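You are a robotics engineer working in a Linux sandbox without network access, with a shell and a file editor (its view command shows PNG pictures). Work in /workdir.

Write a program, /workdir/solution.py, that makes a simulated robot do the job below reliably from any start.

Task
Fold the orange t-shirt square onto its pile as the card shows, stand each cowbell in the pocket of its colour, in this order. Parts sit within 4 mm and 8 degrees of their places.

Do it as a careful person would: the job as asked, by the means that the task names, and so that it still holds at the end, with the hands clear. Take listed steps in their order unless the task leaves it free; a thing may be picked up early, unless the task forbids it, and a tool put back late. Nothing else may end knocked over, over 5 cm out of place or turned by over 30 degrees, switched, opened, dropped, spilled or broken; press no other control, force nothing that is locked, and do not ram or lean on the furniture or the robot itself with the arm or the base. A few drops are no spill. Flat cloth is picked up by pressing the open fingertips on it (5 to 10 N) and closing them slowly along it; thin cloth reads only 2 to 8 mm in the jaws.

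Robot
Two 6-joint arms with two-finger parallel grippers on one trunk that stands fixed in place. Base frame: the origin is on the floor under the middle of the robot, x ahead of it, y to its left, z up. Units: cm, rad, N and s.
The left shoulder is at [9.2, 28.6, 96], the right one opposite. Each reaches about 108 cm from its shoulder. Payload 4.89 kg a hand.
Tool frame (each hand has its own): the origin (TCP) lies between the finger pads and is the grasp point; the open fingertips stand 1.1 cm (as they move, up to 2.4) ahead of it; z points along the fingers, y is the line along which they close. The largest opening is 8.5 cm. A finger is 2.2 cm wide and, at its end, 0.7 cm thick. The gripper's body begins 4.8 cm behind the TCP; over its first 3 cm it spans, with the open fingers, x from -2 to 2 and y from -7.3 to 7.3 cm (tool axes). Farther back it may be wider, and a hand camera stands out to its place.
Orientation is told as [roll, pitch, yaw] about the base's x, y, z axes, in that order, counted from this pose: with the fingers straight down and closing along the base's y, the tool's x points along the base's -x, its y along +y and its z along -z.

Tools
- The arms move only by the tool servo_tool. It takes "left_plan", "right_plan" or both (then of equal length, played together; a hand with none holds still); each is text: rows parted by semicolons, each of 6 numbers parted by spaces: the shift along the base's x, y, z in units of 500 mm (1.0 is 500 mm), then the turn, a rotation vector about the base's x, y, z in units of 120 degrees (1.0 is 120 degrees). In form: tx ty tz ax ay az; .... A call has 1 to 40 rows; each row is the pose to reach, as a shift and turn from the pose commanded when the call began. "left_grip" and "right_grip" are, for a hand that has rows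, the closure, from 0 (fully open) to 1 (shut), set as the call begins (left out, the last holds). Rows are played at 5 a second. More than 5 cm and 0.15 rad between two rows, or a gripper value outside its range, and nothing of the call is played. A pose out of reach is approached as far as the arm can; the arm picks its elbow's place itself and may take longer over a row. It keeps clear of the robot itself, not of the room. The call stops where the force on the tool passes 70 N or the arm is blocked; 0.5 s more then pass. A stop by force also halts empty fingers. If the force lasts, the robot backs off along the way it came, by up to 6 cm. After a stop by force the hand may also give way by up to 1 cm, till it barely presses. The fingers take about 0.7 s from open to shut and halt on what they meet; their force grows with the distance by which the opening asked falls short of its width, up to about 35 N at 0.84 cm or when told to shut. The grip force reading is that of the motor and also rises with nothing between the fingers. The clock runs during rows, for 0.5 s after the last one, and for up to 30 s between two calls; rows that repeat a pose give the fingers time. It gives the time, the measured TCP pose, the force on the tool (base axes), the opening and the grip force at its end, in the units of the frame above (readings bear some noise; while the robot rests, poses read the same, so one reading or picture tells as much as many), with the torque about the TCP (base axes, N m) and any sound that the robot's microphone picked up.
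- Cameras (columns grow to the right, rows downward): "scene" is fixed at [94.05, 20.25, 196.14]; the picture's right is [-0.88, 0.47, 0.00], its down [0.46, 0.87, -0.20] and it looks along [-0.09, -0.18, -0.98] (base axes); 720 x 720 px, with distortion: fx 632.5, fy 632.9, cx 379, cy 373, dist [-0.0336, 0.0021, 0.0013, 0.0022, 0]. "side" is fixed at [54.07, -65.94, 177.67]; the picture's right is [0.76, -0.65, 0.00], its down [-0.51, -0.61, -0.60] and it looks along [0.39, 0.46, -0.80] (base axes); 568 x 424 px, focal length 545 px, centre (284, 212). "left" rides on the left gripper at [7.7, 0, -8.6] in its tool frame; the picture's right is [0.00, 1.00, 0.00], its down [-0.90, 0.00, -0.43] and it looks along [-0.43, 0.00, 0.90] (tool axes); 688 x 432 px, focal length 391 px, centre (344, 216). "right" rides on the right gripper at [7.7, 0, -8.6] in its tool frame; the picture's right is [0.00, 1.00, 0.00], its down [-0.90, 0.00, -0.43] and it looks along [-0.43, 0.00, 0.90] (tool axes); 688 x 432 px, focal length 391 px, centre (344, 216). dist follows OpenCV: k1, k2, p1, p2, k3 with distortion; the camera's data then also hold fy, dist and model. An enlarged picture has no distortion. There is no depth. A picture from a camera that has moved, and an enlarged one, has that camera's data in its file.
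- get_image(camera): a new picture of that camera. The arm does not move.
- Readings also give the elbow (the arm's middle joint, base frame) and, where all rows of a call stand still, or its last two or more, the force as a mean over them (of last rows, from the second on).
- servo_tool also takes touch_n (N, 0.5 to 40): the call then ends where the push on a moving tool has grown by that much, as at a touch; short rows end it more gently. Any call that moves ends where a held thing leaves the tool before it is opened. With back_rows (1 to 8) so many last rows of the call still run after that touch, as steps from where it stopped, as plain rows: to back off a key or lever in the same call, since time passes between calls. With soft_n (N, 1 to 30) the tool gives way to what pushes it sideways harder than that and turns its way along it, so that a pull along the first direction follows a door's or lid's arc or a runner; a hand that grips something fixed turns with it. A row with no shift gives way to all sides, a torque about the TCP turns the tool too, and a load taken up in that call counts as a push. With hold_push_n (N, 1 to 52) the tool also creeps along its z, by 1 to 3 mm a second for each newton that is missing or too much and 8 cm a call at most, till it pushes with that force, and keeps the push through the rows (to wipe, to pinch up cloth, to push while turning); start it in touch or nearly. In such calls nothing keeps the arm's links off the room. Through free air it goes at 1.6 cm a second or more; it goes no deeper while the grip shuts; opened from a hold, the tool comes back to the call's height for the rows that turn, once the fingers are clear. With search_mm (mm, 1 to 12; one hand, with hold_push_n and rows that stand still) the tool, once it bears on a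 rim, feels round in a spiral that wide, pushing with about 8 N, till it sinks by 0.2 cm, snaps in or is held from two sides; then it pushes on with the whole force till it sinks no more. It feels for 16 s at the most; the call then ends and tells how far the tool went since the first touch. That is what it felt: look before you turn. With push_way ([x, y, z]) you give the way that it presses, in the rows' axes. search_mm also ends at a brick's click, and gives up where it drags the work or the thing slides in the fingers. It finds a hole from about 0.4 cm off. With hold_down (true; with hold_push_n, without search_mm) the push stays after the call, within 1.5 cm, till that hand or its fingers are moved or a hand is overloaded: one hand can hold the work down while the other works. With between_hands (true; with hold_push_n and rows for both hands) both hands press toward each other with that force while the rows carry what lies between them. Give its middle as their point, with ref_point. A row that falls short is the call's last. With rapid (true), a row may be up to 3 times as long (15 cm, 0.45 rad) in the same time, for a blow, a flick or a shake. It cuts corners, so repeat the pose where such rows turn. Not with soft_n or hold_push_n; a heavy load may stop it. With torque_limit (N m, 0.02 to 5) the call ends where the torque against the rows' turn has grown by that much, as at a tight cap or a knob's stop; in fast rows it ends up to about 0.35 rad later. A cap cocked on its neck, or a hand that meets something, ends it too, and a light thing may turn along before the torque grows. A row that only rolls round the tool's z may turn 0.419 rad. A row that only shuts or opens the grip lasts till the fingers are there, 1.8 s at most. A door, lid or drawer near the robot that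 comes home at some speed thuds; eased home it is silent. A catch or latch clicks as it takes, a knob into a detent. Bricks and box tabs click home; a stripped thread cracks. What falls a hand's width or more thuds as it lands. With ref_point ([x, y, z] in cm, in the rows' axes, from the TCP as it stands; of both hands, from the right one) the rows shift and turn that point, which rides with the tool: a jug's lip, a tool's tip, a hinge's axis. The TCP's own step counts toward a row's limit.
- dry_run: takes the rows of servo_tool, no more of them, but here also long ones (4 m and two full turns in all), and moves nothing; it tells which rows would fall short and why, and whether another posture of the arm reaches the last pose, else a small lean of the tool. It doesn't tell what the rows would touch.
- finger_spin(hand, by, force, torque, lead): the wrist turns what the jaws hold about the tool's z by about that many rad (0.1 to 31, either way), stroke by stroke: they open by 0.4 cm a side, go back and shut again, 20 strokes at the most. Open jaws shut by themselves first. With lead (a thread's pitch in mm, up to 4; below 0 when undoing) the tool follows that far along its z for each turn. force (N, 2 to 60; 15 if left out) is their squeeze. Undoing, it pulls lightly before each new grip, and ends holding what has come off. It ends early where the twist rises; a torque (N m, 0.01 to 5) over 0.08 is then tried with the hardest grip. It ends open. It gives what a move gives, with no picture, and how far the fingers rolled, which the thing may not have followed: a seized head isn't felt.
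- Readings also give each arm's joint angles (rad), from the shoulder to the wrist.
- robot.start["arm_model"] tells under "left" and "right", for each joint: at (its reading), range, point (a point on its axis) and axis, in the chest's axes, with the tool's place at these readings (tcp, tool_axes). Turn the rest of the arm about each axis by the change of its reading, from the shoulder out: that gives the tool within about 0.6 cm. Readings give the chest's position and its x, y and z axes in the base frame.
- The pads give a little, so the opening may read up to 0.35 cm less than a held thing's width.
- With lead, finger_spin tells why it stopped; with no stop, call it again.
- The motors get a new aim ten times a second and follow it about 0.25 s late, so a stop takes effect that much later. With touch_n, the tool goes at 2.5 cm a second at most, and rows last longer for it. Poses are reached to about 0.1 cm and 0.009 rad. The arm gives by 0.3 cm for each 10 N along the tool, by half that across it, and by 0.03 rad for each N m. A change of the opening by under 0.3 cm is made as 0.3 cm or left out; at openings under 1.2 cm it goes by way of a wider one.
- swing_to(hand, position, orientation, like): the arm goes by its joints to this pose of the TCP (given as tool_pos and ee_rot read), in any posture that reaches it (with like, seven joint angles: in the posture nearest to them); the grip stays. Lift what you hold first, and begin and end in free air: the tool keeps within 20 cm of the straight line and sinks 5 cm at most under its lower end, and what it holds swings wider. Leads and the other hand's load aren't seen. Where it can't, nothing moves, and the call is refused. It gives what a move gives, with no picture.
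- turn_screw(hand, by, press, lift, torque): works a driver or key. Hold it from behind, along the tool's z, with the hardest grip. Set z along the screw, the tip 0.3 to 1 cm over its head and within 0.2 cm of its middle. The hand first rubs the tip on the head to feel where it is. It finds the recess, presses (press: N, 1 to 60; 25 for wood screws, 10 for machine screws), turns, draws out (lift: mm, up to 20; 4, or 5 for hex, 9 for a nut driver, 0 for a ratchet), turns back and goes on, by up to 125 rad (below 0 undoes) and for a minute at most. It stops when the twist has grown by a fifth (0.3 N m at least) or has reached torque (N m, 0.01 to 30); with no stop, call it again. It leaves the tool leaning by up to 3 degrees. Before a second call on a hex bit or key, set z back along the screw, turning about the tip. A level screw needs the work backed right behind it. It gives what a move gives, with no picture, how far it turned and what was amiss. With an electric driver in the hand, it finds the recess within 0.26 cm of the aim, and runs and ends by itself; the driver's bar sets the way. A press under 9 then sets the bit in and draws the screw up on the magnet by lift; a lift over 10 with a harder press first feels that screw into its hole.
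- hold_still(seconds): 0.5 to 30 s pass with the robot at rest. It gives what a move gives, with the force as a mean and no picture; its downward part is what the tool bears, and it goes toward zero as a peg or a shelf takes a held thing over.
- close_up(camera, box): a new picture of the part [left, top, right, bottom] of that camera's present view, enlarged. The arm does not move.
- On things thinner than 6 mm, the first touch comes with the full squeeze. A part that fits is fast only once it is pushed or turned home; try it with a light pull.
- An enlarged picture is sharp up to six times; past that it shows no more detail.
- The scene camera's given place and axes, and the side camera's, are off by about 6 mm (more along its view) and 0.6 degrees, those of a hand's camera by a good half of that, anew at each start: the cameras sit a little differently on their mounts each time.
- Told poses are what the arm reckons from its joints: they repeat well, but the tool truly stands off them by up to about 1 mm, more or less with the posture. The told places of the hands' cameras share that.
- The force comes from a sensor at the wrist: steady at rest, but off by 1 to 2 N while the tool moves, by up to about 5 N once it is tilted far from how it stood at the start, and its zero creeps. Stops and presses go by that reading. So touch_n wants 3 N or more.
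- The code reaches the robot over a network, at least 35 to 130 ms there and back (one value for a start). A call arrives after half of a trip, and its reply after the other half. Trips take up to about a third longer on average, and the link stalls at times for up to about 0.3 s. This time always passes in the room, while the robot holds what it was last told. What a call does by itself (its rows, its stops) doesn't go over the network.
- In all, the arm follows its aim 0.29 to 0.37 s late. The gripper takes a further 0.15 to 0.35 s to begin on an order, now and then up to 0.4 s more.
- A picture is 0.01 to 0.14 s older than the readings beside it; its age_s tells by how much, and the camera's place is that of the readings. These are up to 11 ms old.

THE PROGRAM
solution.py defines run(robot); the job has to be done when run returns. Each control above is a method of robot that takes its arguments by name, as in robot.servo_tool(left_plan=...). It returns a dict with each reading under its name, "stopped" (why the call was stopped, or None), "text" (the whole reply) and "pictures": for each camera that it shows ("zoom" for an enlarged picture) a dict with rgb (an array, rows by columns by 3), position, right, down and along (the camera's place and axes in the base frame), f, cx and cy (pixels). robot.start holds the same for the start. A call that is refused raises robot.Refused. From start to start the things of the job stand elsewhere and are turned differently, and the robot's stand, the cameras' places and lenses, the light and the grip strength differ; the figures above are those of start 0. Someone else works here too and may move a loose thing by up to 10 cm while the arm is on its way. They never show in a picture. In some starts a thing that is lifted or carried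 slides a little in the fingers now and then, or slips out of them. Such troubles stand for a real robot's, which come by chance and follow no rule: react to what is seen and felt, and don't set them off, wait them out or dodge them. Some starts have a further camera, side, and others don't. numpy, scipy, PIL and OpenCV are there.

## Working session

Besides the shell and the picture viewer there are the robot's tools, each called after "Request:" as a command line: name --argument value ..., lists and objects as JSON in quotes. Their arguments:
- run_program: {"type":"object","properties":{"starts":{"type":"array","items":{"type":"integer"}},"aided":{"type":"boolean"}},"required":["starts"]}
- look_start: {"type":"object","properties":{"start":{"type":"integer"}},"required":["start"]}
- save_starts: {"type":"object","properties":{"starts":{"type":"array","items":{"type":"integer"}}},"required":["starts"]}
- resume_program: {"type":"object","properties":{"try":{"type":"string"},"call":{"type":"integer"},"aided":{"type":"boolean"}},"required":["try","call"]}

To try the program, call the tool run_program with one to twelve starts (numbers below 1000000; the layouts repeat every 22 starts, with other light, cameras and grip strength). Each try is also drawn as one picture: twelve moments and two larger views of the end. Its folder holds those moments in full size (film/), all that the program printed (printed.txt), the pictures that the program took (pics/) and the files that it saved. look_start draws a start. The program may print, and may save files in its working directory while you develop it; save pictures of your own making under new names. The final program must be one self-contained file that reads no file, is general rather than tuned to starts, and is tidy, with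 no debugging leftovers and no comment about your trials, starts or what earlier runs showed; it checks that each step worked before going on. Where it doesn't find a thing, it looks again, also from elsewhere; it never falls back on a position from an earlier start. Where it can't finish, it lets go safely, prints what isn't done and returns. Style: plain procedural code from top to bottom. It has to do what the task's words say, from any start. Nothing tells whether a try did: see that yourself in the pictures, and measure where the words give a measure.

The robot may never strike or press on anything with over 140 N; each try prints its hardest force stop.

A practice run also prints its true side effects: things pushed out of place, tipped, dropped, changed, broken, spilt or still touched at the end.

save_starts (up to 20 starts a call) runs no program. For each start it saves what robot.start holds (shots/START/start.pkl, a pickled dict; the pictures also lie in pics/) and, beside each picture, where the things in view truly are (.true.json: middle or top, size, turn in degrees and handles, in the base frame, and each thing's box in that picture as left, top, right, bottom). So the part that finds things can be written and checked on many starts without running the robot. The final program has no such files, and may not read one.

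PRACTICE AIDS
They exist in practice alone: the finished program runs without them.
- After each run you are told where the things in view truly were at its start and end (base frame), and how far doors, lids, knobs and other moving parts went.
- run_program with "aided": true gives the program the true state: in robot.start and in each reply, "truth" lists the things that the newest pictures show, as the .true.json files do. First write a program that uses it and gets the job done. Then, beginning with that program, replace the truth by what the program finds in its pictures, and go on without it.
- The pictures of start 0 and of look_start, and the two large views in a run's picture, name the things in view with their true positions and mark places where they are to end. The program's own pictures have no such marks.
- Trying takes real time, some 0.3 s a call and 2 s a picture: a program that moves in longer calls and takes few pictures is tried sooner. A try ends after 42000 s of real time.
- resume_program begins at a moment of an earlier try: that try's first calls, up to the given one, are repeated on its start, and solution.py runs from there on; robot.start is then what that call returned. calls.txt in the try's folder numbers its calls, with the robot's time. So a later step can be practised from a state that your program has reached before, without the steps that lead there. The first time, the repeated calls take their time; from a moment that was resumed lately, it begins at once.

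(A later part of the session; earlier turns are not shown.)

```bash
cd /workdir && ls -la . src && wc -l src/* && cat build.sh
```

```text
.:
total 188
drwxr-xr-x  11 agent agent  4096 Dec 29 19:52 .
drwxr-xr-x  22 root  root   4096 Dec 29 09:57 ..
drwxr-xr-x   2 agent agent  4096 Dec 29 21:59 __pycache__
-rw-r--r--   1 agent agent   480 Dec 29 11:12 aud.sh
-rwxr-xr-x   1 agent agent   292 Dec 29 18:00 build.sh
-rw-r--r--   1 agent agent  1517 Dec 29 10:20 dev_util.py
-rw-r--r--   1 agent agent  2292 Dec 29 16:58 dl.py
drwxr-xr-x   2 agent agent  4096 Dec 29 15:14 exp
-rw-r--r--   1 agent agent   245 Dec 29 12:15 lg.py
-rw-r--r--   1 agent agent  3612 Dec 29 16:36 mock.py
-rw-r--r--   1 agent agent  8189 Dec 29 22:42 mock2.py
-rw-r--r--   1 agent agent   473 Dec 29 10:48 mont.py
drwxr-xr-x   4 agent agent  4096 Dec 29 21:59 old
-rwxr-xr-x   1 agent agent   292 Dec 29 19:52 par.sh
drwxr-xr-x   2 agent agent  4096 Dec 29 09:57 pics
-rwxr-xr-x   1 agent agent    70 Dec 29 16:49 py.sh
-rw-r--r--   1 agent agent  2291 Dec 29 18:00 rows.py
drwxr-xr-x 122 agent agent  4096 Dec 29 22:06 runs
drwxr-xr-x  42 agent agent  4096 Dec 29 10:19 shots
-rw-r--r--   1 agent agent 90296 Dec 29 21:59 solution.py
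drwxr-xr-x   2 agent agent  4096 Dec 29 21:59 src
drwxr-xr-x   3 agent agent  4096 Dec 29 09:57 start0
drwxr-xr-x  33 agent agent  4096 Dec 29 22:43 tmp

src:
total 124
drwxr-xr-x  2 agent agent  4096 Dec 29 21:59 .
drwxr-xr-x 11 agent agent  4096 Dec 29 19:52 ..
-rw-r--r--  1 agent agent 13415 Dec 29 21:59 a_base.py
-rw-r--r--  1 agent agent 10836 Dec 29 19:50 b_see.py
-rw-r--r--  1 agent agent 14055 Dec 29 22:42 c_find.py
-rw-r--r--  1 agent agent 17757 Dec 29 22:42 d_things.py
-rw-r--r--  1 agent agent 22518 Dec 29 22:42 e_shirt.py
-rw-r--r--  1 agent agent  1863 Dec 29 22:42 f_run.py
-rw-r--r--  1 agent agent   436 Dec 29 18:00 x_bells.py
-rw-r--r--  1 agent agent  1609 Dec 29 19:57 x_full.py
-rw-r--r--  1 agent agent  3565 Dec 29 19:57 x_log.py
-rw-r--r--  1 agent agent  2081 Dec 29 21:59 x_pile.py
-rw-r--r--  1 agent agent  3092 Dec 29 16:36 x_survey.py
-rw-r--r--  1 agent agent  4063 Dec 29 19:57 z_dev.py
  322 src/a_base.py
  220 src/b_see.py
  290 src/c_find.py
  365 src/d_things.py
  415 src/e_shirt.py
   48 src/f_run.py
   12 src/x_bells.py
   27 src/x_full.py
   46 src/x_log.py
   26 src/x_pile.py
   41 src/x_survey.py
   68 src/z_dev.py
 1880 total
#!/bin/bash
cd /workdir; CORE="src/a_base.py src/b_see.py src/c_find.py src/d_things.py src/e_shirt.py src/f_run.py"
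if [ "$1" = final ]; then cat $CORE > solution.py; else cat $CORE src/z_dev.py src/x_log.py src/$1.py > solution.py; fi
python3 -m py_compile solution.py && wc -l solution.py
```

```bash
cd /workdir && cat src/a_base.py
```

```text
"""Folds the orange t-shirt onto its pile, then stands each cowbell in its pocket.

All places are in the table's frame, in cm: the origin is the front left corner of
the top, x runs away from the robot, y to the left (so the table lies at y < 0) and
z up. Angles are in degrees. A pose is a pair of TCP position and rotation matrix.
"""
import itertools

import cv2
import numpy as np
from scipy.spatial.transform import Rotation

HANDS = ("left", "right")
SIDE = {"left": 1.0, "right": -1.0}
UP = np.array([0.0, 0.0, 1.0])
FINGERS_DOWN = np.diag([-1.0, 1.0, -1.0])
CAMERA_MOUNT = np.array([7.7, 0.0, -8.6])
OPEN = 8.5
TRAVEL_HEIGHT = 17.0
# Balls that cover the gripper's body, its fingers and the camera: x, y, z in the tool's frame, and radius.
GRIPPER_BALLS = np.array([(0, 4.7, -5.5, 2.6), (0, -4.7, -5.5, 2.6), (0, 3, 0, 1.8), (0, -3, 0, 1.8), (7.7, 0, -9.5, 2.8)])

TABLE_TOP = 74.0
TABLE_DEPTH, TABLE_WIDTH, TABLE_RIM = 68.0, 123.0, 1.8
BOARD_HALF = np.array([3.32, 13.5])
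POCKET_PITCH, POCKET_FLOOR, POCKET_RIM = 5.4, 1.8, 2.4
FOLDED = np.array([22.0, 18.0])
PILE_HEIGHT = 4.1
COLOURS = ("gold", "silver", "red", "green", "blue")

# Colours as (log red/green, log blue/green), counted from those of the table top.
CHROMA = {"gold": (0.45, -1.25), "silver": (0.20, -0.15), "red": (1.40, -0.27), "green": (-0.55, -0.70),
          "blue": (-0.38, 0.48), "cloth": (0.82, -0.70), "wood": (0.52, -0.58)}

# What the program knows: the robot, its last reply, the table's frame, the commanded
# poses, each camera's corrections and the places of the things.
state = {}


class Trouble(Exception):
    """A step has failed in a way that the program cannot mend."""


# ---------------------------------------------------------------- geometry

def heading(angle):
    return np.array([np.cos(np.radians(angle)), np.sin(np.radians(angle))])


def bearing(vector):
    return np.degrees(np.arctan2(vector[1], vector[0]))


def wrap(angle, period=360.0):
    return (angle + period / 2) % period - period / 2


def unit(vector):
    return vector / max(np.linalg.norm(vector), 1e-9)


def about_z(angle):
    cos, sin = heading(angle)
    return np.array([[cos, -sin, 0.0], [sin, cos, 0.0], [0.0, 0.0, 1.0]])


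def leaning(angle, toward):
    """The rotation that swings fingers pointing down by this angle toward a bearing."""
    axis = np.array([*heading(toward - 90), 0.0])
    return Rotation.from_rotvec(axis * np.radians(angle)).as_matrix()


def grip_turn(yaw, lean=0.0):
    """Fingers closing across the bearing yaw and leaning toward it, so both tips stay level."""
    return leaning(lean, yaw) @ about_z(yaw) @ FINGERS_DOWN


def tips_ahead(width):
    """How far the fingertips stand ahead of the TCP at this opening."""
    return np.sqrt(32.5 - (width / 2 - 0.6) ** 2) - 3.27


def tips_at(place, height, turn, width=0.0):
    """The pose that has the fingertips at this place and height."""
    return np.array([place[0], place[1], height]) - turn[:, 2] * tips_ahead(width), turn


def tips_of(pose, width=0.0):
    return pose[0] + pose[1][:, 2] * tips_ahead(width)


def shifted(pose, shift):
    return pose[0] + shift, pose[1]


def carried(pose, start, end):
    """Where a pose gets to when it rides along from the pose start to the pose end."""
    turn = end[1] @ start[1].T
    return end[0] + turn @ (pose[0] - start[0]), turn @ pose[1]


def lean_of(turn):
    return np.degrees(np.arccos(np.clip(-turn[2, 2], -1, 1)))


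def angle_between(pose, other):
    return np.degrees(Rotation.from_matrix(pose[1] @ other[1].T).magnitude())


def pieces(corners, closed=False, length=0.3):
    """A line through these corners, cut into short pieces."""
    corners = np.array([*corners, *corners[:closed]], float)
    run = np.concatenate([[0], np.cumsum(np.linalg.norm(np.diff(corners, axis=0), axis=1))])
    marks = np.linspace(0, run[-1], int(run[-1] / length) + 2)
    points = np.stack([np.interp(marks, run, corners[:, i]) for i in range(3)], 1)
    return np.stack([points[:-1], points[1:]], 1)


def to_segment(points, start, end):
    """Distance of each point from a line segment."""
    along = end - start
    share = np.clip((points - start) @ along / max(along @ along, 1e-9), 0, 1)
    return np.linalg.norm(points - start - share[..., None] * along, axis=-1)


def to_rectangle(points, middle, yaw, half):
    """Distance of each point from a rectangle; negative inside."""
    local = np.abs((points - middle) @ np.stack([heading(yaw), heading(yaw + 90)], 1)) - half
    return np.linalg.norm(np.maximum(local, 0), axis=-1) + np.minimum(local.max(-1), 0)


# ---------------------------------------------------------------- the arms

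def posture(hand, pose):
    """The reach to spare (cm), the wrist's roll and the arm's bearing at a pose."""
    position, turn = pose
    wrist = position - 24.2 * turn[:, 2] - state["shoulder"][hand]
    arm = bearing(wrist) + SIDE[hand] * np.degrees(np.arcsin(min(1, 13.4 / np.hypot(*wrist[:2]))))
    link = unit(np.cross(turn[:, 2], [*heading(arm + 90), 0]))
    joint = wrist - 10 * link
    spare = 81.65 - np.hypot(joint[:2] @ heading(arm), joint[2])
    return spare, bearing([-turn[:, 0] @ link, -turn[:, 1] @ link]), arm


def reaches(hand, pose, margin=1.0):
    spare, roll, _ = posture(hand, pose)
    return spare > margin and abs(roll) < 168


def within_reach(hand, pose):
    """The pose, leaned outward about the fingertips as far as the arm's length demands."""
    tips = tips_of(pose)
    outward = bearing(tips - state["shoulder"][hand])
    for lean in range(0, 60, 2):
        leaned = tips_at(tips, tips[2], leaning(lean, outward) @ pose[1])
        if posture(hand, leaned)[0] > 0.8:
            break
    return leaned


def extra_lean(hand, pose):
    return angle_between(pose, within_reach(hand, pose))


def arm_balls(hand, pose):
    """Balls that cover an arm from the elbow to the fingertips."""
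    position, turn = pose
    shoulder, left = state["shoulder"][hand], np.array([*heading(posture(hand, pose)[2] + 90), 0])
    wrist = position - 24.2 * turn[:, 2]
    joint = wrist - 10 * unit(np.cross(turn[:, 2], left))
    chord = joint + 12.7 * SIDE[hand] * left - shoulder
    elbow = shoulder + chord / 2 + unit(np.cross(chord, left)) * np.sqrt(max(0, 40.85 ** 2 - chord @ chord / 4))
    links = pieces([elbow, shoulder + chord, joint, wrist, position - 8 * turn[:, 2]], length=2.0)[:, 1]
    return np.vstack([[(*elbow - inward * SIDE[hand] * left, 6.0) for inward in (0, 7, 14)], np.insert(links, 3, 4.5, 1),
                      np.column_stack([position + GRIPPER_BALLS[:, :3] @ turn.T, GRIPPER_BALLS[:, 3]])])


def arms_apart(poses):
    """The gap between the two arms when the hands have these poses."""
    left, right = (arm_balls(hand, poses[hand]) for hand in HANDS)
    return (np.linalg.norm(left[:, None, :3] - right[:, :3], axis=-1) - left[:, 3:] - right[:, 3]).min()


def least_gap(stations):
    return min(arms_apart({hand: within_reach(hand, station[hand]) for hand in HANDS}) for station in stations)


def unrolled(hand, pose):
    """A pose as position, lean vector and a yaw that is continuous over the wrist's range."""
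    lean, toward = lean_of(pose[1]), bearing(pose[1][:, 2])
    yaw = bearing((leaning(lean, toward).T @ pose[1] @ FINGERS_DOWN)[:, 0])
    _, roll, arm = posture(hand, pose)
    return np.array([*pose[0], *(lean * heading(toward)), arm + roll + wrap(yaw - arm - roll)])


def rolled(numbers):
    lean = numbers[3:5]
    return numbers[:3], leaning(np.linalg.norm(lean), bearing(lean)) @ about_z(numbers[5]) @ FINGERS_DOWN


def measured(hand):
    reply = state["reply"]
    turn = Rotation.from_euler("xyz", reply[hand + "_ee_rot"]).as_matrix() @ FINGERS_DOWN
    return state["axes"].T @ (reply[hand + "_tool_pos"] - state["origin"]), state["axes"].T @ turn


def opening(hand):
    return state["reply"][hand + "_gripper_width"]


def push_up(hand):
    return state["reply"][hand + "_contact_force"][2]


def tension():
    """How hard what both hands hold pulls them toward each other."""
    apart = state["axes"] @ unit(state["aim"]["left"][0] - state["aim"]["right"][0])
    return np.subtract(state["reply"]["right_contact_force"], state["reply"]["left_contact_force"]) @ apart / 2


def play(rows, widths=None, **options):
    """Plays poses row by row, for one hand or both. Tells whether they ran to their end."""
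    for hand, width in (widths or {}).items():
        options[hand + "_grip"] = float(np.clip(1 - width / OPEN, 0, 1))
    for first in range(0, len(next(iter(rows.values()))), 40):
        for hand, poses in rows.items():
            position, turn = state["aim"][hand]
            options[hand + "_plan"] = "; ".join(
                " ".join("%.5f" % value for value in (
                    *state["axes"] @ (p - position) / 50,
                    *state["axes"] @ Rotation.from_matrix(r @ turn.T).as_rotvec() / np.radians(120)))
                for p, r in poses[first:first + 40])
            state["aim"][hand] = poses[first:first + 40][-1]
        reply = state["reply"] = state["robot"].servo_tool(**options)
        astray = any(np.linalg.norm(measured(hand)[0] - state["aim"][hand][0]) > 1.5 for hand in rows)
        if reply["stopped"] or astray or "hold_push_n" in options:
            state["aim"].update({hand: measured(hand) for hand in rows})
            if reply["stopped"] or (astray and "hold_push_n" not in options):
                return False
    return True


def rows_through(stations, step):
    """Rows from the commanded poses through stations; each station holds a pose for each moving hand."""
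    rows = {hand: [] for hand in stations[0]}
    here = {hand: unrolled(hand, state["aim"][hand]) for hand in rows}
    for station in stations:
        there = {hand: unrolled(hand, within_reach(hand, station[hand])) for hand in rows}
        gaps = [there[hand] - here[hand] for hand in rows]
        count = int(np.ceil(max(0.5, *(np.linalg.norm(gap[:3]) / step for gap in gaps),
                                *((np.linalg.norm(gap[3:5]) + abs(gap[5])) / 8.3 for gap in gaps))))
        for hand, gap in zip(rows, gaps):
            rows[hand] += [rolled(here[hand] + gap * (k + 1) / count) for k in range(count)]
        here = there
    return rows


def move_through(stations, widths=None, step=4.5, hold=0, **options):
    """Takes one hand or both through stations, and holds the last one for so many rows."""
    return play({hand: poses + poses[-1:] * hold for hand, poses in rows_through(stations, step).items()}, widths, **options)


def move(hand, poses, **options):
    return move_through([{hand: pose} for pose in poses], **options)


def set_fingers(widths, rows=2):
    return play({hand: [state["aim"][hand]] * rows for hand in widths}, widths)


def raised(pose, height=TRAVEL_HEIGHT):
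    return shifted(pose, UP * max(0.0, height - tips_of(pose)[2]))


def backed(pose, distance):
    return shifted(pose, -pose[1][:, 2] * distance)


def resting(hand):
    """A pose in front of the hand's own shoulder, clear of the other arm."""
    forward = bearing(state["axes"][0])
    return tips_at(state["shoulder"][hand][:2] + 44 * heading(forward + 12 * SIDE[hand]), 27, grip_turn(forward))


def nearer_hand(place):
    return min(HANDS, key=lambda hand: np.linalg.norm(place - state["shoulder"][hand][:2]) - 6 * SIDE[hand])


def safe_route(start, end):
    """The stations between two pairs of poses that keep the arms apart: none, by turns, or drawn back toward rest."""
    def drawn_back(poses):
        return {hand: shifted(pose, 16 * unit(resting(hand)[0] - pose[0])) for hand, pose in poses.items()}

    def gap(route):
        rows = rows_through([start, *route, end], 3.0)
        return min(arms_apart(dict(zip(rows, pair))) for pair in zip(*rows.values()))

    rest = {hand: resting(hand) for hand in HANDS}
    routes = ([], [drawn_back(start)], [drawn_back(end)], *([dict(start, **{hand: end[hand]})] for hand in HANDS),
              [drawn_back(start), drawn_back(end)], *([dict(start, **{hand: rest[hand]}), dict(end, **{hand: rest[hand]})] for hand in HANDS), [rest])
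    enough = min(5.0, arms_apart(state["aim"]) - 0.5, arms_apart(end) - 0.5)
    for route in routes:
        if gap(route) > enough:
            return route
    return max(routes, key=gap)


def travel(goals, widths=None, hold=1):
    """Takes empty hands to poses: up, across above all things, and down. A hand with no goal goes to rest."""
    goals = {hand: goals.get(hand, resting(hand)) for hand in HANDS}
    for detour, height in (([], TRAVEL_HEIGHT), ([{hand: resting(hand) for hand in HANDS}], TRAVEL_HEIGHT - 6)):
        start = {hand: raised(pose) for hand, pose in state["aim"].items()}
        end = {hand: within_reach(hand, raised(pose, height)) for hand, pose in goals.items()}
        if widths and min(tips_of(pose)[2] for pose in state["aim"].values()) < 7:
            move_through([start])
        if move_through([start, *(detour or safe_route(start, end)), end, goals], widths, hold=hold):
            # A stop or a push leaves the robot's own aim a little off the one kept here; in free air the reading tells it.
            for hand in HANDS:
                if np.linalg.norm(measured(hand)[0] - state["aim"][hand][0]) > 0.25:
                    state["aim"][hand] = measured(hand)
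            return
    raise Trouble("an arm cannot get to where it is needed")
```

```bash
cd /workdir && cat src/b_see.py src/c_find.py
```

```text
# ---------------------------------------------------------------- pictures

def in_table_frame(picture, camera):
    """A picture's data in the table's frame. A hand's camera is placed by what it saw of its fingers."""
    shot = dict(picture, camera=camera, position=state["axes"].T @ (picture["position"] - state["origin"]))
    for name in ("right", "down", "along"):
        shot[name] = state["axes"].T @ picture[name]
    if camera in state["mount"]:
        position, turn = measured(camera)
        shot["position"] = position + turn @ state["mount"][camera]
    return shot


def take(camera):
    """A new picture from a hand. Its first ones also calibrate that camera."""
    picture = state["robot"].get_image(camera=camera)["pictures"][camera]
    if camera not in state["mount"] and opening(camera) > OPEN - 0.2:
        note_mount(camera, picture)
    if camera not in state["tint"]:
        note_tint(in_table_frame(picture, camera), (30, -60), (28, 58))
    return in_table_frame(picture, camera)


def pixels(shot, points):
    """Where points fall in a picture, as column and row."""
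    ray = points - shot["position"]
    depth = np.maximum(ray @ shot["along"], 1e-3)
    x, y = np.clip(ray @ shot["right"] / depth, -3, 3), np.clip(ray @ shot["down"] / depth, -3, 3)
    if shot.get("dist") is not None:
        k1, k2, p1, p2, k3 = shot["dist"]
        r2 = x * x + y * y
        gain = 1 + k1 * r2 + k2 * r2 ** 2 + k3 * r2 ** 3
        x, y = x * gain + 2 * p1 * x * y + p2 * (r2 + 2 * x * x), y * gain + p1 * (r2 + 2 * y * y) + 2 * p2 * x * y
    return np.stack([shot["f"] * x + shot["cx"] - 0.5, shot.get("fy", shot["f"]) * y + shot["cy"] - 0.5], -1)


def plan_view(shot, middle, half, height=0.0, scale=6):
    """A picture redrawn as a map of the plane at this height; x runs down the rows, y along the columns."""
    half = np.broadcast_to(half, 2)
    axes = [middle[i] - half[i] + np.arange(int(2 * half[i] * scale) + 1) / scale for i in (0, 1)]
    places = np.stack(np.meshgrid(*axes, indexing="ij"), -1)
    where = pixels(shot, np.dstack([places, np.full(places.shape[:2], height)])).astype(np.float32)
    clear = np.ones(shot["rgb"].shape[:2], np.uint8)
    if shot["camera"] in HANDS:
        for side in (-1, 1):
            fingers = np.array([(0.28, 0.25), (0.32, 0.13), (0.44, 0.13), (0.72, 0.38), (1.0, 0.44), (1.0, 0.6), (0.42, 0.6)])
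            cv2.fillPoly(clear, [(fingers * (side, 1) * shot["f"] + (shot["cx"], shot["cy"])).astype(np.int32)], 0)
    rgb = cv2.remap(cv2.GaussianBlur(shot["rgb"], (0, 0), 0.8), where, None, cv2.INTER_LINEAR)
    logs = np.log(rgb.astype(np.float32) + 3)
    eye = shot["position"]
    return {"rgb": rgb, "places": places, "scale": scale, "light": logs.mean(-1),
            "behind": eye[:2] + (places - eye[:2]) * eye[2] / (eye[2] - height),
            "seen": cv2.remap(clear, where, None, cv2.INTER_NEAREST) > 0,
            "chroma": logs[..., ::2] - logs[..., 1:2] - state["tint"].get(shot["camera"], 0.0)}


def note_tint(shot, middle, half):
    """Takes the table top, the bluest large thing in view, as a camera's colour reference."""
    state["tint"].pop(shot["camera"], None)
    view = plan_view(shot, middle, half, scale=2)
    chroma = view["chroma"][view["seen"] & (view["light"] > np.log(45))]
    if len(chroma) < 100:
        raise Trouble("the table is not in view")
    blueness = 2 * chroma[:, 1] - chroma[:, 0]
    low, high = np.percentile(blueness, [85, 96])
    tint = np.median(chroma[(blueness >= low) & (blueness <= high)], 0)
    state["tint"][shot["camera"]] = np.median(chroma[np.linalg.norm(chroma - tint, axis=1) < 0.15], 0)


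def opened(mask, size):
    disc = cv2.getStructuringElement(cv2.MORPH_ELLIPSE, (int(size) | 1, int(size) | 1))
    return cv2.morphologyEx(mask.astype(np.uint8), cv2.MORPH_OPEN, disc) > 0


def grown(mask, size):
    disc = cv2.getStructuringElement(cv2.MORPH_ELLIPSE, (int(size) | 1, int(size) | 1))
    return cv2.dilate(mask.astype(np.uint8), disc) > 0


def blobs(mask, least):
    """The connected parts of a mask with at least so many pixels, largest first."""
    _, labels, stats, _ = cv2.connectedComponentsWithStats(mask.astype(np.uint8))
    return [labels == i + 1 for i in np.argsort(-stats[1:, 4]) if stats[i + 1, 4] >= least]


def edge_field(shot):
    """For each pixel the edge's strength (0 to 1) and its direction, as a vector at twice the angle."""
    if "edges" not in shot:
        logs = np.log(cv2.GaussianBlur(shot["rgb"].astype(np.float32), (0, 0), 1.1) + 12)
        light = logs.mean(-1, keepdims=True)
        channels = light + 2.0 * (logs - light)
        dx, dy = (cv2.Sobel(channels, -1, *order) / 8 for order in ((1, 0), (0, 1)))
        field = np.dstack([(dy * dy - dx * dx).mean(-1), (-2 * dx * dy).mean(-1)])
        strength = np.linalg.norm(field, axis=-1, keepdims=True) ** 0.5 + 1e-6
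        shot["edges"] = field / strength / (strength + 0.05)
    return shot["edges"]


def edge_match(shot, outline, shifts):
    """How well an outline, under each of the shifts, lies on the picture's edges."""
    ends = pixels(shot, outline)
    run = (ends[:, 1] - ends[:, 0]) @ (1, 1j)
    way = run ** 2 / (np.abs(run) ** 2 + 1e-9)
    weight = np.abs(run) * np.all((ends[:, 0] > 0) & (ends[:, 0] < shot["rgb"].shape[1::-1]), 1)
    weight /= max(weight.sum(), 0.4 * np.abs(run).sum())
    found = cv2.remap(edge_field(shot), pixels(shot, outline.mean(1) + shifts[:, None]).astype(np.float32), None, cv2.INTER_LINEAR)
    return found[..., 0] @ (way.real * weight) + found[..., 1] @ (way.imag * weight)


def grid(span, step, dimensions=2):
    marks = np.arange(-round(span / step), round(span / step) + 1) * step
    return np.stack(np.meshgrid(*[marks] * dimensions, *[[0.0]] * (3 - dimensions)), -1).reshape(-1, 3)


def best_fit(shot, outline_at, place, yaws, span, step):
    """The score, place and yaw at which an outline fits best, searched first widely and then finely."""
    best = (-1.0, place, 0.0)
    for _ in range(3):
        shifts = grid(span, step)
        for yaw in yaws:
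            scores = edge_match(shot, outline_at(place, yaw), shifts)
            if scores.max() > best[0]:
                best = scores.max(), place + shifts[np.argmax(scores), :2], yaw
        score, place, yaw = best
        span, step, yaws = step, step / 2.5, yaw + (yaws[1] - yaws[0]) * np.array([-0.8, -0.4, 0, 0.4, 0.8])
        best = (-1.0, place, yaw)
    return score, place, yaw


def note_mount(hand, picture):
    """Finds where a hand's camera really sits, from the edges of the open fingers in its picture."""
    turn = state["axes"] @ measured(hand)[1]
    shot = dict(picture, position=CAMERA_MOUNT, **{name: turn.T @ picture[name] for name in ("right", "down", "along")})
    lines = ([(1.1, 4.44, 1.0), (1.1, 4.44, -2.65)], [(1.1, 4.96, 1.0), (1.1, 4.96, -2.65), (1.1, 4.44, -2.65)],
             [(1.1, 4.96, 1.1), (1.1, 4.26, 1.1)], [(-1.0, 4.26, 0.6), (-1.0, 4.26, -1.85)],
             [(0.8, 4.26, 1.02), (-0.7, 4.26, 1.02)])
    outline = np.vstack([pieces(np.multiply(line, (1, side, 1))) for line in lines for side in (-1, 1)])
    shift = np.zeros(3)
    for span, step in ((1.2, 0.1), (0.14, 0.02)):
        shifts = shift + grid(span, step, 3)
        scores = edge_match(shot, outline, shifts)
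        shift = shifts[np.argmax(scores)]
    if scores.max() > 0.5:
        state["mount"][hand] = CAMERA_MOUNT - shift


def look_pose(hand, place, distance, slant=15.0, yaw=None):
    """A pose whose camera sees the place from this distance, in the picture's free upper half."""
    if yaw is None:
        yaw = bearing(place - state["shoulder"][hand][:2])
    for slant in np.arange(slant, 60, 3):
        turn = grip_turn(yaw, slant - 17)
        eye = np.array([*(place - distance * np.sin(np.radians(slant)) * heading(yaw)),
                        distance * np.cos(np.radians(slant))])
        pose = eye - turn @ CAMERA_MOUNT, turn
        if posture(hand, pose)[0] > 1.5:
            break
    return pose


def look(place, distance, slant=15.0, yaw=None, hand=None):
    """A picture of a place, by default from the nearer hand; the other hand gets out of the way."""
    place = np.asarray(place, float)
    hand = hand or nearer_hand(place)
    travel({hand: look_pose(hand, place, distance, slant, yaw)}, {hand: OPEN})
    return take(hand)


# ---------------------------------------------------------------- the table

def top_and_rim(view):
    """The table's blue top, and whatever is as warm in colour as its wooden rim."""
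    top = view["seen"] & (np.linalg.norm(view["chroma"], axis=-1) < 0.2) & (view["light"] > np.log(30))
    return opened(top, 1.5 * view["scale"]), view["seen"] & (view["chroma"][..., 0] > 0.3)


def table_edge(view, axis):
    """Where the table's front edge (axis 0) or left end (axis 1) lies, and how many cm of it show."""
    top, rim = top_and_rim(view)
    inward, gap = (1, -1)[axis], round(0.6 * view["scale"])
    counts = (np.roll(top, -inward * gap, axis) & np.roll(rim, inward * gap, axis)).sum(1 - axis)
    counts[:gap + 1] = counts[-gap - 1:] = 0
    best = np.argmax(counts)
    near = slice(max(best - 2 * gap, 0), best + 2 * gap + 1)
    offsets = view["places"].mean(1 - axis)[near, axis]
    return np.average(offsets, weights=counts[near] + 1e-6) - inward * TABLE_RIM, counts[best] / view["scale"]


def set_frame(corner, angle):
    state["origin"], state["axes"] = np.array([*corner, TABLE_TOP]), about_z(angle)
    state["shoulder"] = {hand: state["axes"].T @ ((6.0, 42.0 * SIDE[hand], 96.0) - state["origin"]) for hand in HANDS}
    state["aim"] = {hand: measured(hand) for hand in HANDS}


def shift_frame(shift):
    set_frame((state["origin"] + state["axes"] @ (*shift, 0))[:2], bearing(state["axes"][:, 0]))


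def find_table(picture):
    """Sets the frame roughly, from the scene camera's picture. Tells whether the table's corner was found."""
    set_frame((0.0, 0.0), 0.0)
    shot = in_table_frame(picture, "scene")
    note_tint(shot, (85, -15), (55, 75))
    view = plan_view(shot, (90, -15), (75, 115), scale=3)
    top, rim = top_and_rim(view)
    edges = view["places"][grown(top, 3) & ~top & grown(rim, 5)]

    def sharpness(angle):
        return sum(np.sum(np.histogram(edges @ heading(angle + turn), np.arange(-220, 220, 0.7))[0] ** 2.0)
                   for turn in (0, 90))

    angle = max(np.arange(0, 90, 0.25), key=sharpness)
    spread = view["places"][blobs(top, 1)[0]]
    set_frame((0.0, 0.0), min(angle, angle - 90, key=lambda depth: np.std(spread @ heading(depth))))
    view = plan_view(in_table_frame(picture, "scene"), (45, -10), (75, 110), scale=4)
    (front, front_length), (end, end_length) = table_edge(view, 0), table_edge(view, 1)
    shift_frame((front, end))
    return front_length > 30 and end_length > 11



def on_table(places, margin=0.0):
    middle = np.array([TABLE_DEPTH, -TABLE_WIDTH]) / 2
    return to_rectangle(places, middle, 0.0, np.abs(middle)) < -margin


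def nearest_colour(chroma, names):
    """For each chroma, the index of the name that it resembles most."""
    return np.linalg.norm(chroma[..., None, :] - np.array([CHROMA[name] for name in names]), axis=-1).argmin(-1)


def chroma_inside(shot, corners):
    """The colour of the part of a picture that these points span. Its palest pixels, the glare, don't count."""
    mask = np.zeros(shot["rgb"].shape[:2], np.uint8)
    cv2.fillConvexPoly(mask, cv2.convexHull(pixels(shot, corners).astype(np.int32)), 1)
    if not mask.any():
        return np.zeros(2)
    rgb = shot["rgb"][mask > 0] + 3.0
    chroma = np.log(rgb[:, ::2] / rgb[:, 1:2]) - state["tint"][shot["camera"]]
    return np.median(chroma[np.argsort(-np.linalg.norm(chroma, axis=1))[:len(chroma) // 2 + 1]], 0)


# ---------------------------------------------------------------- finding the board

def box(middle, yaw, half, height):
    corners = np.array([(1, 1), (-1, 1), (-1, -1), (1, -1)]) * half @ about_z(yaw)[:2, :2].T + middle
    return np.column_stack([corners, np.full(4, height)])


def pocket_place(board, index):
    return board[0] + (index - 2) * POCKET_PITCH * heading(board[1] + 90)


def board_outline(place, yaw):
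    lines = [box(place, yaw, BOARD_HALF, POCKET_FLOOR)]
    for index in range(5):
        lines += [box(pocket_place((place, yaw), index), yaw, half, POCKET_RIM) for half in ((2.4, 1.79), (2.0, 1.42))]
    return np.vstack([pieces(line, True, 0.5) for line in lines])


def fit_board(shot, board, span):
    """The board's middle and yaw (across its length) near a guess, or None."""
    score, place, yaw = best_fit(shot, board_outline, board[0], board[1] + np.arange(-3, 4) * 2.0, span, 0.2)
    return (place, yaw) if score > 0.33 else None


def spot_board(shot):
    """Searches a whole picture for the board: a bar of its size that is not coloured like the table."""
    view = plan_view(shot, (30, -45), (40, 55), 2.0, 2)
    odd = (view["seen"] & on_table(view["places"], -1) & (np.linalg.norm(view["chroma"], axis=-1) > 0.22)).astype(np.float32)
    window = grid(16, 0.5)[:, 1::-1].reshape(65, 65, 2)
    best = (0.0,)
    for yaw in range(0, 180, 5):
        gap = to_rectangle(window, np.zeros(2), yaw, BOARD_HALF)
        inside, around = gap < -0.3, (gap > 0.5) & (gap < 2.5)
        scores = cv2.filter2D(odd, -1, (inside / inside.sum() - around / around.sum()).astype(np.float32))
        if scores.max() > best[0]:
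            best = scores.max(), view["places"].reshape(-1, 2)[scores.argmax()], yaw
    if best[0] < 0.55 or not view["seen"][to_rectangle(view["places"], *best[1:], BOARD_HALF + (0, 3)) < 0].all():
        return None
    return fit_board(shot, best[1:], 2.0)


def pocket_colours(shot, board):
    """The pockets' colours along the board, or None unless they are the five of the bells."""
    chroma = [chroma_inside(shot, box(pocket_place(board, index), board[1], (1.5, 1.0), 2.1)) for index in range(5)]
    names = [COLOURS[index] for index in nearest_colour(np.array(chroma), COLOURS)]
    return names if len(set(names)) == 5 else None


# ---------------------------------------------------------------- finding the bells

def bell_rings():
    """Points on the bell's mouth, shoulder and crown; x is its long side and z runs up to its loop."""
    angles = np.radians(np.arange(0, 360, 15))
    oval = np.column_stack([np.sign(part) * np.abs(part) ** 0.59 for part in (np.cos(angles), np.sin(angles))] + [np.ones(24)])
    return np.vstack([oval * ring for ring in ((1.81, 1.25, 0.0), (1.42, 0.99, 4.0), (1.24, 0.88, 4.4))])


BELL_BODY = bell_rings()
BELL_LOOP = np.array([(-0.86, 0, 4.5), (-0.86, 0, 5.52), (-0.61, 0, 5.77), (0.61, 0, 5.77), (0.86, 0, 5.52), (0.86, 0, 4.5)])
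LYING = Rotation.from_euler("zy", [90, 94], degrees=True).as_matrix()


def bell_pose(place, yaw, floor=0.0, lying=False):
    """The pose of the middle of the mouth of a bell that stands or lies at this place."""
    turn = about_z(yaw) @ LYING if lying else about_z(yaw)
    return np.array([*(place - 2.95 * turn[:2, 2]), floor + 1.25 * lying]), turn


def bell_place(pose):
    return pose[0][:2] + 2.95 * pose[1][:2, 2]


def stands(pose):
    return pose[1][2, 2] > 0.9


def bell_outline(shot, pose):
    body, loop = (points @ pose[1].T + pose[0] for points in (BELL_BODY, BELL_LOOP))
    hull = cv2.convexHull(pixels(shot, body).astype(np.float32), returnPoints=False)[:, 0]
    wire = pieces(loop)
    across = np.cross(wire[:, 1] - wire[:, 0], wire[:, 0] - shot["position"])
    across = 0.15 * (across / np.linalg.norm(across, axis=1, keepdims=True))[:, None]
    crown = [pieces(body[-24:], True)] if stands(pose) else []
    return np.vstack([pieces(body[hull], True), wire + across, wire - across, *crown])


def bell_colour(shot, pose):
    core = (BELL_BODY * (0.7, 0.7, 0.8) + (0, 0, 0.6)) @ pose[1].T + pose[0]
    names = (*COLOURS, "cloth")
    return names[nearest_colour(chroma_inside(shot, core), names)]


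def fit_bell(shot, place, span, floor=0.0, lay=False):
    """The score and pose of the bell that fits best near a place; in doubt it stands or lies as it did before."""
    fits = []
    for lying in (False, True):
        score, found, yaw = best_fit(shot, lambda at, yaw: bell_outline(shot, bell_pose(at, yaw, floor, lying)),
                                     place, np.arange(0, 180 + 180 * lying, 15.0), span, 0.2)
        fits.append((score * (1.0 if lying == lay else 0.85), bell_pose(found, yaw, floor, lying)))
    return max(fits, key=lambda fit: fit[0])


def spot_bell(shot, colour, middle, half):
    """Searches a part of the table for a bell: tries its outline on each patch that has its colour."""
    view = plan_view(shot, middle, half, 2.2, 4)
    to_board = to_rectangle(view["places"], *state["board"], BOARD_HALF)
    free = ~grown(~view["seen"], 5) & on_table(view["places"], -1) & (to_board > 0.6)
    kinds = nearest_colour(view["chroma"], CHROMA)
    patches = kinds == COLOURS.index(colour)
    if colour == "silver":
        ground = cv2.medianBlur((view["light"] * 40).astype(np.uint8), 31) / 40
        patches &= ~grown(opened(~patches, 3), 5)
        patches &= (np.abs(view["light"] - ground) > 0.25) | (view["chroma"][..., 0] > 0.13)
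    lay = colour in state["bells"] and not stands(state["bells"][colour])
    fits = [fit_bell(shot, view["places"][patch].mean(0), 1.8, lay=lay)
            for patch in blobs(grown(opened(patches & free, 2), 3), 18)[:5]]
    fits = [fit for fit in fits if fit[0] > 0.38 and bell_colour(shot, fit[1]) == colour]
    return max(fits, key=lambda fit: fit[0], default=(0.0, None))


# ---------------------------------------------------------------- finding cloth

def cloth_mask(view):
    """Where a view shows orange cloth, its print included."""
    red, blue, scale = view["chroma"][..., 0], view["chroma"][..., 1], view["scale"]
    inland = on_table(view["behind"], TABLE_RIM + 0.7) & view["seen"]
    warm = (red > 0.42) & (blue < -0.3) & (inland | (red + blue / 3 > 0.4))
    orange = opened(warm & view["seen"] & (nearest_colour(view["chroma"], ("cloth", "gold", "red")) == 0), 0.5 * scale)
    if orange.any():
        pale = (red > 0.25) & (red + blue > 0.04) & (view["light"] > np.median(view["light"][orange]) + 0.3)
        orange |= opened(pale, 0.4 * scale) & grown(orange, 6 * scale)
    gaps = ~grown(~grown(orange, 5 * scale), 5 * scale)
    printed = (np.linalg.norm(view["chroma"], axis=-1) > 0.17) & inland
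    return opened(orange | opened(gaps & printed, 0.5 * scale), 0.5 * scale)


def outline_of(view, mask):
    contour = max(cv2.findContours(mask.astype(np.uint8), cv2.RETR_EXTERNAL, cv2.CHAIN_APPROX_NONE)[0], key=len)[:, 0]
    return view["places"][contour[:, 1], contour[:, 0]]


def rectangle_of(outline, near_yaw=0.0):
    """The smallest rectangle round an outline as middle, yaw and half sizes; of its four yaws, the nearest."""
    yaw = near_yaw + wrap(cv2.minAreaRect(outline.astype(np.float32))[2] - near_yaw, 90)
    local = outline @ about_z(yaw)[:2, :2]
    return about_z(yaw)[:2, :2] @ (local.max(0) + local.min(0)) / 2, yaw, np.ptp(local, axis=0) / 2


def cloth_bodies(shot):
    """The outlines of the bulky pieces of cloth in a picture, largest first."""
    view = plan_view(shot, (21, -75), (24, 48), 3.0, 3)
    mask = cloth_mask(view)
    for hole in blobs(~mask, 1)[1:]:
        mask |= hole
    return [outline_of(view, part) for part in blobs(opened(mask, 9 * 3), 120 * 9)]


def shirt_outline(shot, middle, half, height):
    """The outline of the loose shirt, or None."""
    view = plan_view(shot, middle, half, height, 6)
    places = view["places"]
    apart = (to_rectangle(places, *state["pile"]) > 0.8) & (to_rectangle(places, *state["board"], BOARD_HALF) > 1.0)
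    parts = blobs(opened(cloth_mask(view) & apart, 7), 150 * 36)
    return outline_of(view, parts[0]) if parts else None


def heap_ends(outline):
    """The corner of the sleeve that sticks out beside the heap's deepest notch, and the tip opposite to it."""
    hull = np.sort(cv2.convexHull(outline.astype(np.float32), returnPoints=False)[:, 0])
    bays = [np.take(outline, range(a, b + 1), 0, mode="wrap") for a, b in zip(hull, [*hull[1:], hull[0] + len(outline)])]
    bay = max(bays, key=lambda points: to_segment(points, points[0], points[-1]).sum())
    middle = outline.mean(0)
    sleeve = max(bay[0], bay[-1], key=lambda end: wrap(bearing(end - middle) - bearing(bay.mean(0) - middle)))
    axis = bearing(middle - sleeve)
    return outline[np.argmin(outline @ heading(axis - 15))], outline[np.argmax(outline @ heading(axis + 12))]


def pile_rectangle(shot, middle, height):
    """The pile's top as a rectangle whose yaw points from the print to the collar, or None."""
    view = plan_view(shot, middle, 26, height - 0.8, 5)
    mask = cloth_mask(view)
    if "packet" in state:
        mask &= to_rectangle(view["behind"], *state["packet"]) > 0.3
    for hole in blobs(~mask, 1)[1:]:
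        mask |= hole
    parts = [rectangle_of(outline_of(view, part)) for part in blobs(opened(mask, 9 * 5), 250 * 25)]
    if not parts:
        return None
    middle, yaw, half = min(parts, key=lambda part: np.linalg.norm(part[0] - middle))
    inside = to_rectangle(view["places"], middle, yaw, half) < -1.5
    printed = view["places"][inside & (view["chroma"][..., 0] < 0.4)]
    yaws = yaw + np.array([0, 180]) + 90 * (half[1] > half[0])
    away = middle - printed.mean(0) if len(printed) else heading(0)
    return middle, wrap(max(yaws, key=lambda angle: away @ heading(angle))), np.sort(half)[::-1]


# ---------------------------------------------------------------- surveys

def spot_bell_on_board(shot, colour):
    fits = [fit_bell(shot, pocket_place(state["board"], index), 3.0, POCKET_RIM - 0.3) for index in range(5)]
    fits = [fit for fit in fits if fit[0] > 0.38 and bell_colour(shot, fit[1]) == colour]
    return max(fits, key=lambda fit: fit[0], default=(0.0, None))


def survey(shot=None):
    """Finds the board and every bell that isn't in its pocket, from further viewpoints while one is missing."""
    views = [((16, -24), 54, 0.0), ((42, -24), 50, 0.0), ((18, -56), 50, None), ((10, -12), 36, None),
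             ((10, -38), 36, None), ((30, -12), 36, None), ((30, -38), 36, None), ((22, -85), 50, None)]
    board, bells = None, {}
    for index, (place, distance, yaw) in enumerate(views):
        if index or shot is None:
            shot = look(place, distance, yaw=yaw)
        if board is None:
            board = spot_board(shot)
            if board is None or "pockets" not in state and not pocket_colours(shot, board):
                board = None
                continue
            note_board(shot, board)
            bells = {colour: pocket_pose(colour) for colour in state["seated"]}
        for colour in set(COLOURS) - set(bells):
            pose = spot_bell(shot, colour, place, (30, 40))[1]
            if pose is None and index in (3, 4, 5, 6):
                pose = spot_bell_on_board(shot, colour)[1]
            if pose is not None:
                bells[colour] = pose
        if len(bells) == len(COLOURS):
            break
    if board is None:
        raise Trouble("the board with the pockets cannot be found")
    state["bells"] = bells


def note_board(shot, board):
    """Keeps the board's pose, always counted from the same end, and on first sight its pockets' colours."""
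    if "pockets" in state:
        board = board[0], state["board"][1] + wrap(board[1] - state["board"][1], 180)
    else:
        state["pockets"] = pocket_colours(shot, board)
    state["board"] = board


def pocket_pose(colour):
    return bell_pose(pocket_place(state["board"], state["pockets"].index(colour)), state["board"][1], POCKET_FLOOR)


def survey_cloth():
    """Finds the pile and the loose shirt; the pile is the bigger of the two."""
    for place, distance in (((20, -80), 54), ((18, -70), 60), ((22, -95), 50)):
        bodies = cloth_bodies(look(place, distance, yaw=0.0, hand="right"))
        if len(bodies) >= 2:
            state["pile"], state["heap"] = rectangle_of(bodies[0]), bodies[1]
            return
    raise Trouble("the shirt and its pile cannot be found")


def first_survey():
    """Finds the table, puts the frame on its corner as a hand's camera sees it, and finds the things."""
    if not find_table(state["robot"].start["pictures"]["scene"]):
        travel({})
        if not find_table(state["robot"].get_image(camera="scene")["pictures"]["scene"]):
            raise Trouble("the table cannot be found")
    shot = look((16, -24), 54, yaw=0.0)
    edges = table_edge(plan_view(shot, (0, -25), (7, 22)), 0), table_edge(plan_view(shot, (22, 0), (18, 7)), 1)
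    shift = np.array([offset if length > 12 else 0.0 for offset, length in edges])
    shift_frame(shift)
    survey(dict(shot, position=shot["position"] - (*shift, 0)))
    survey_cloth()
```

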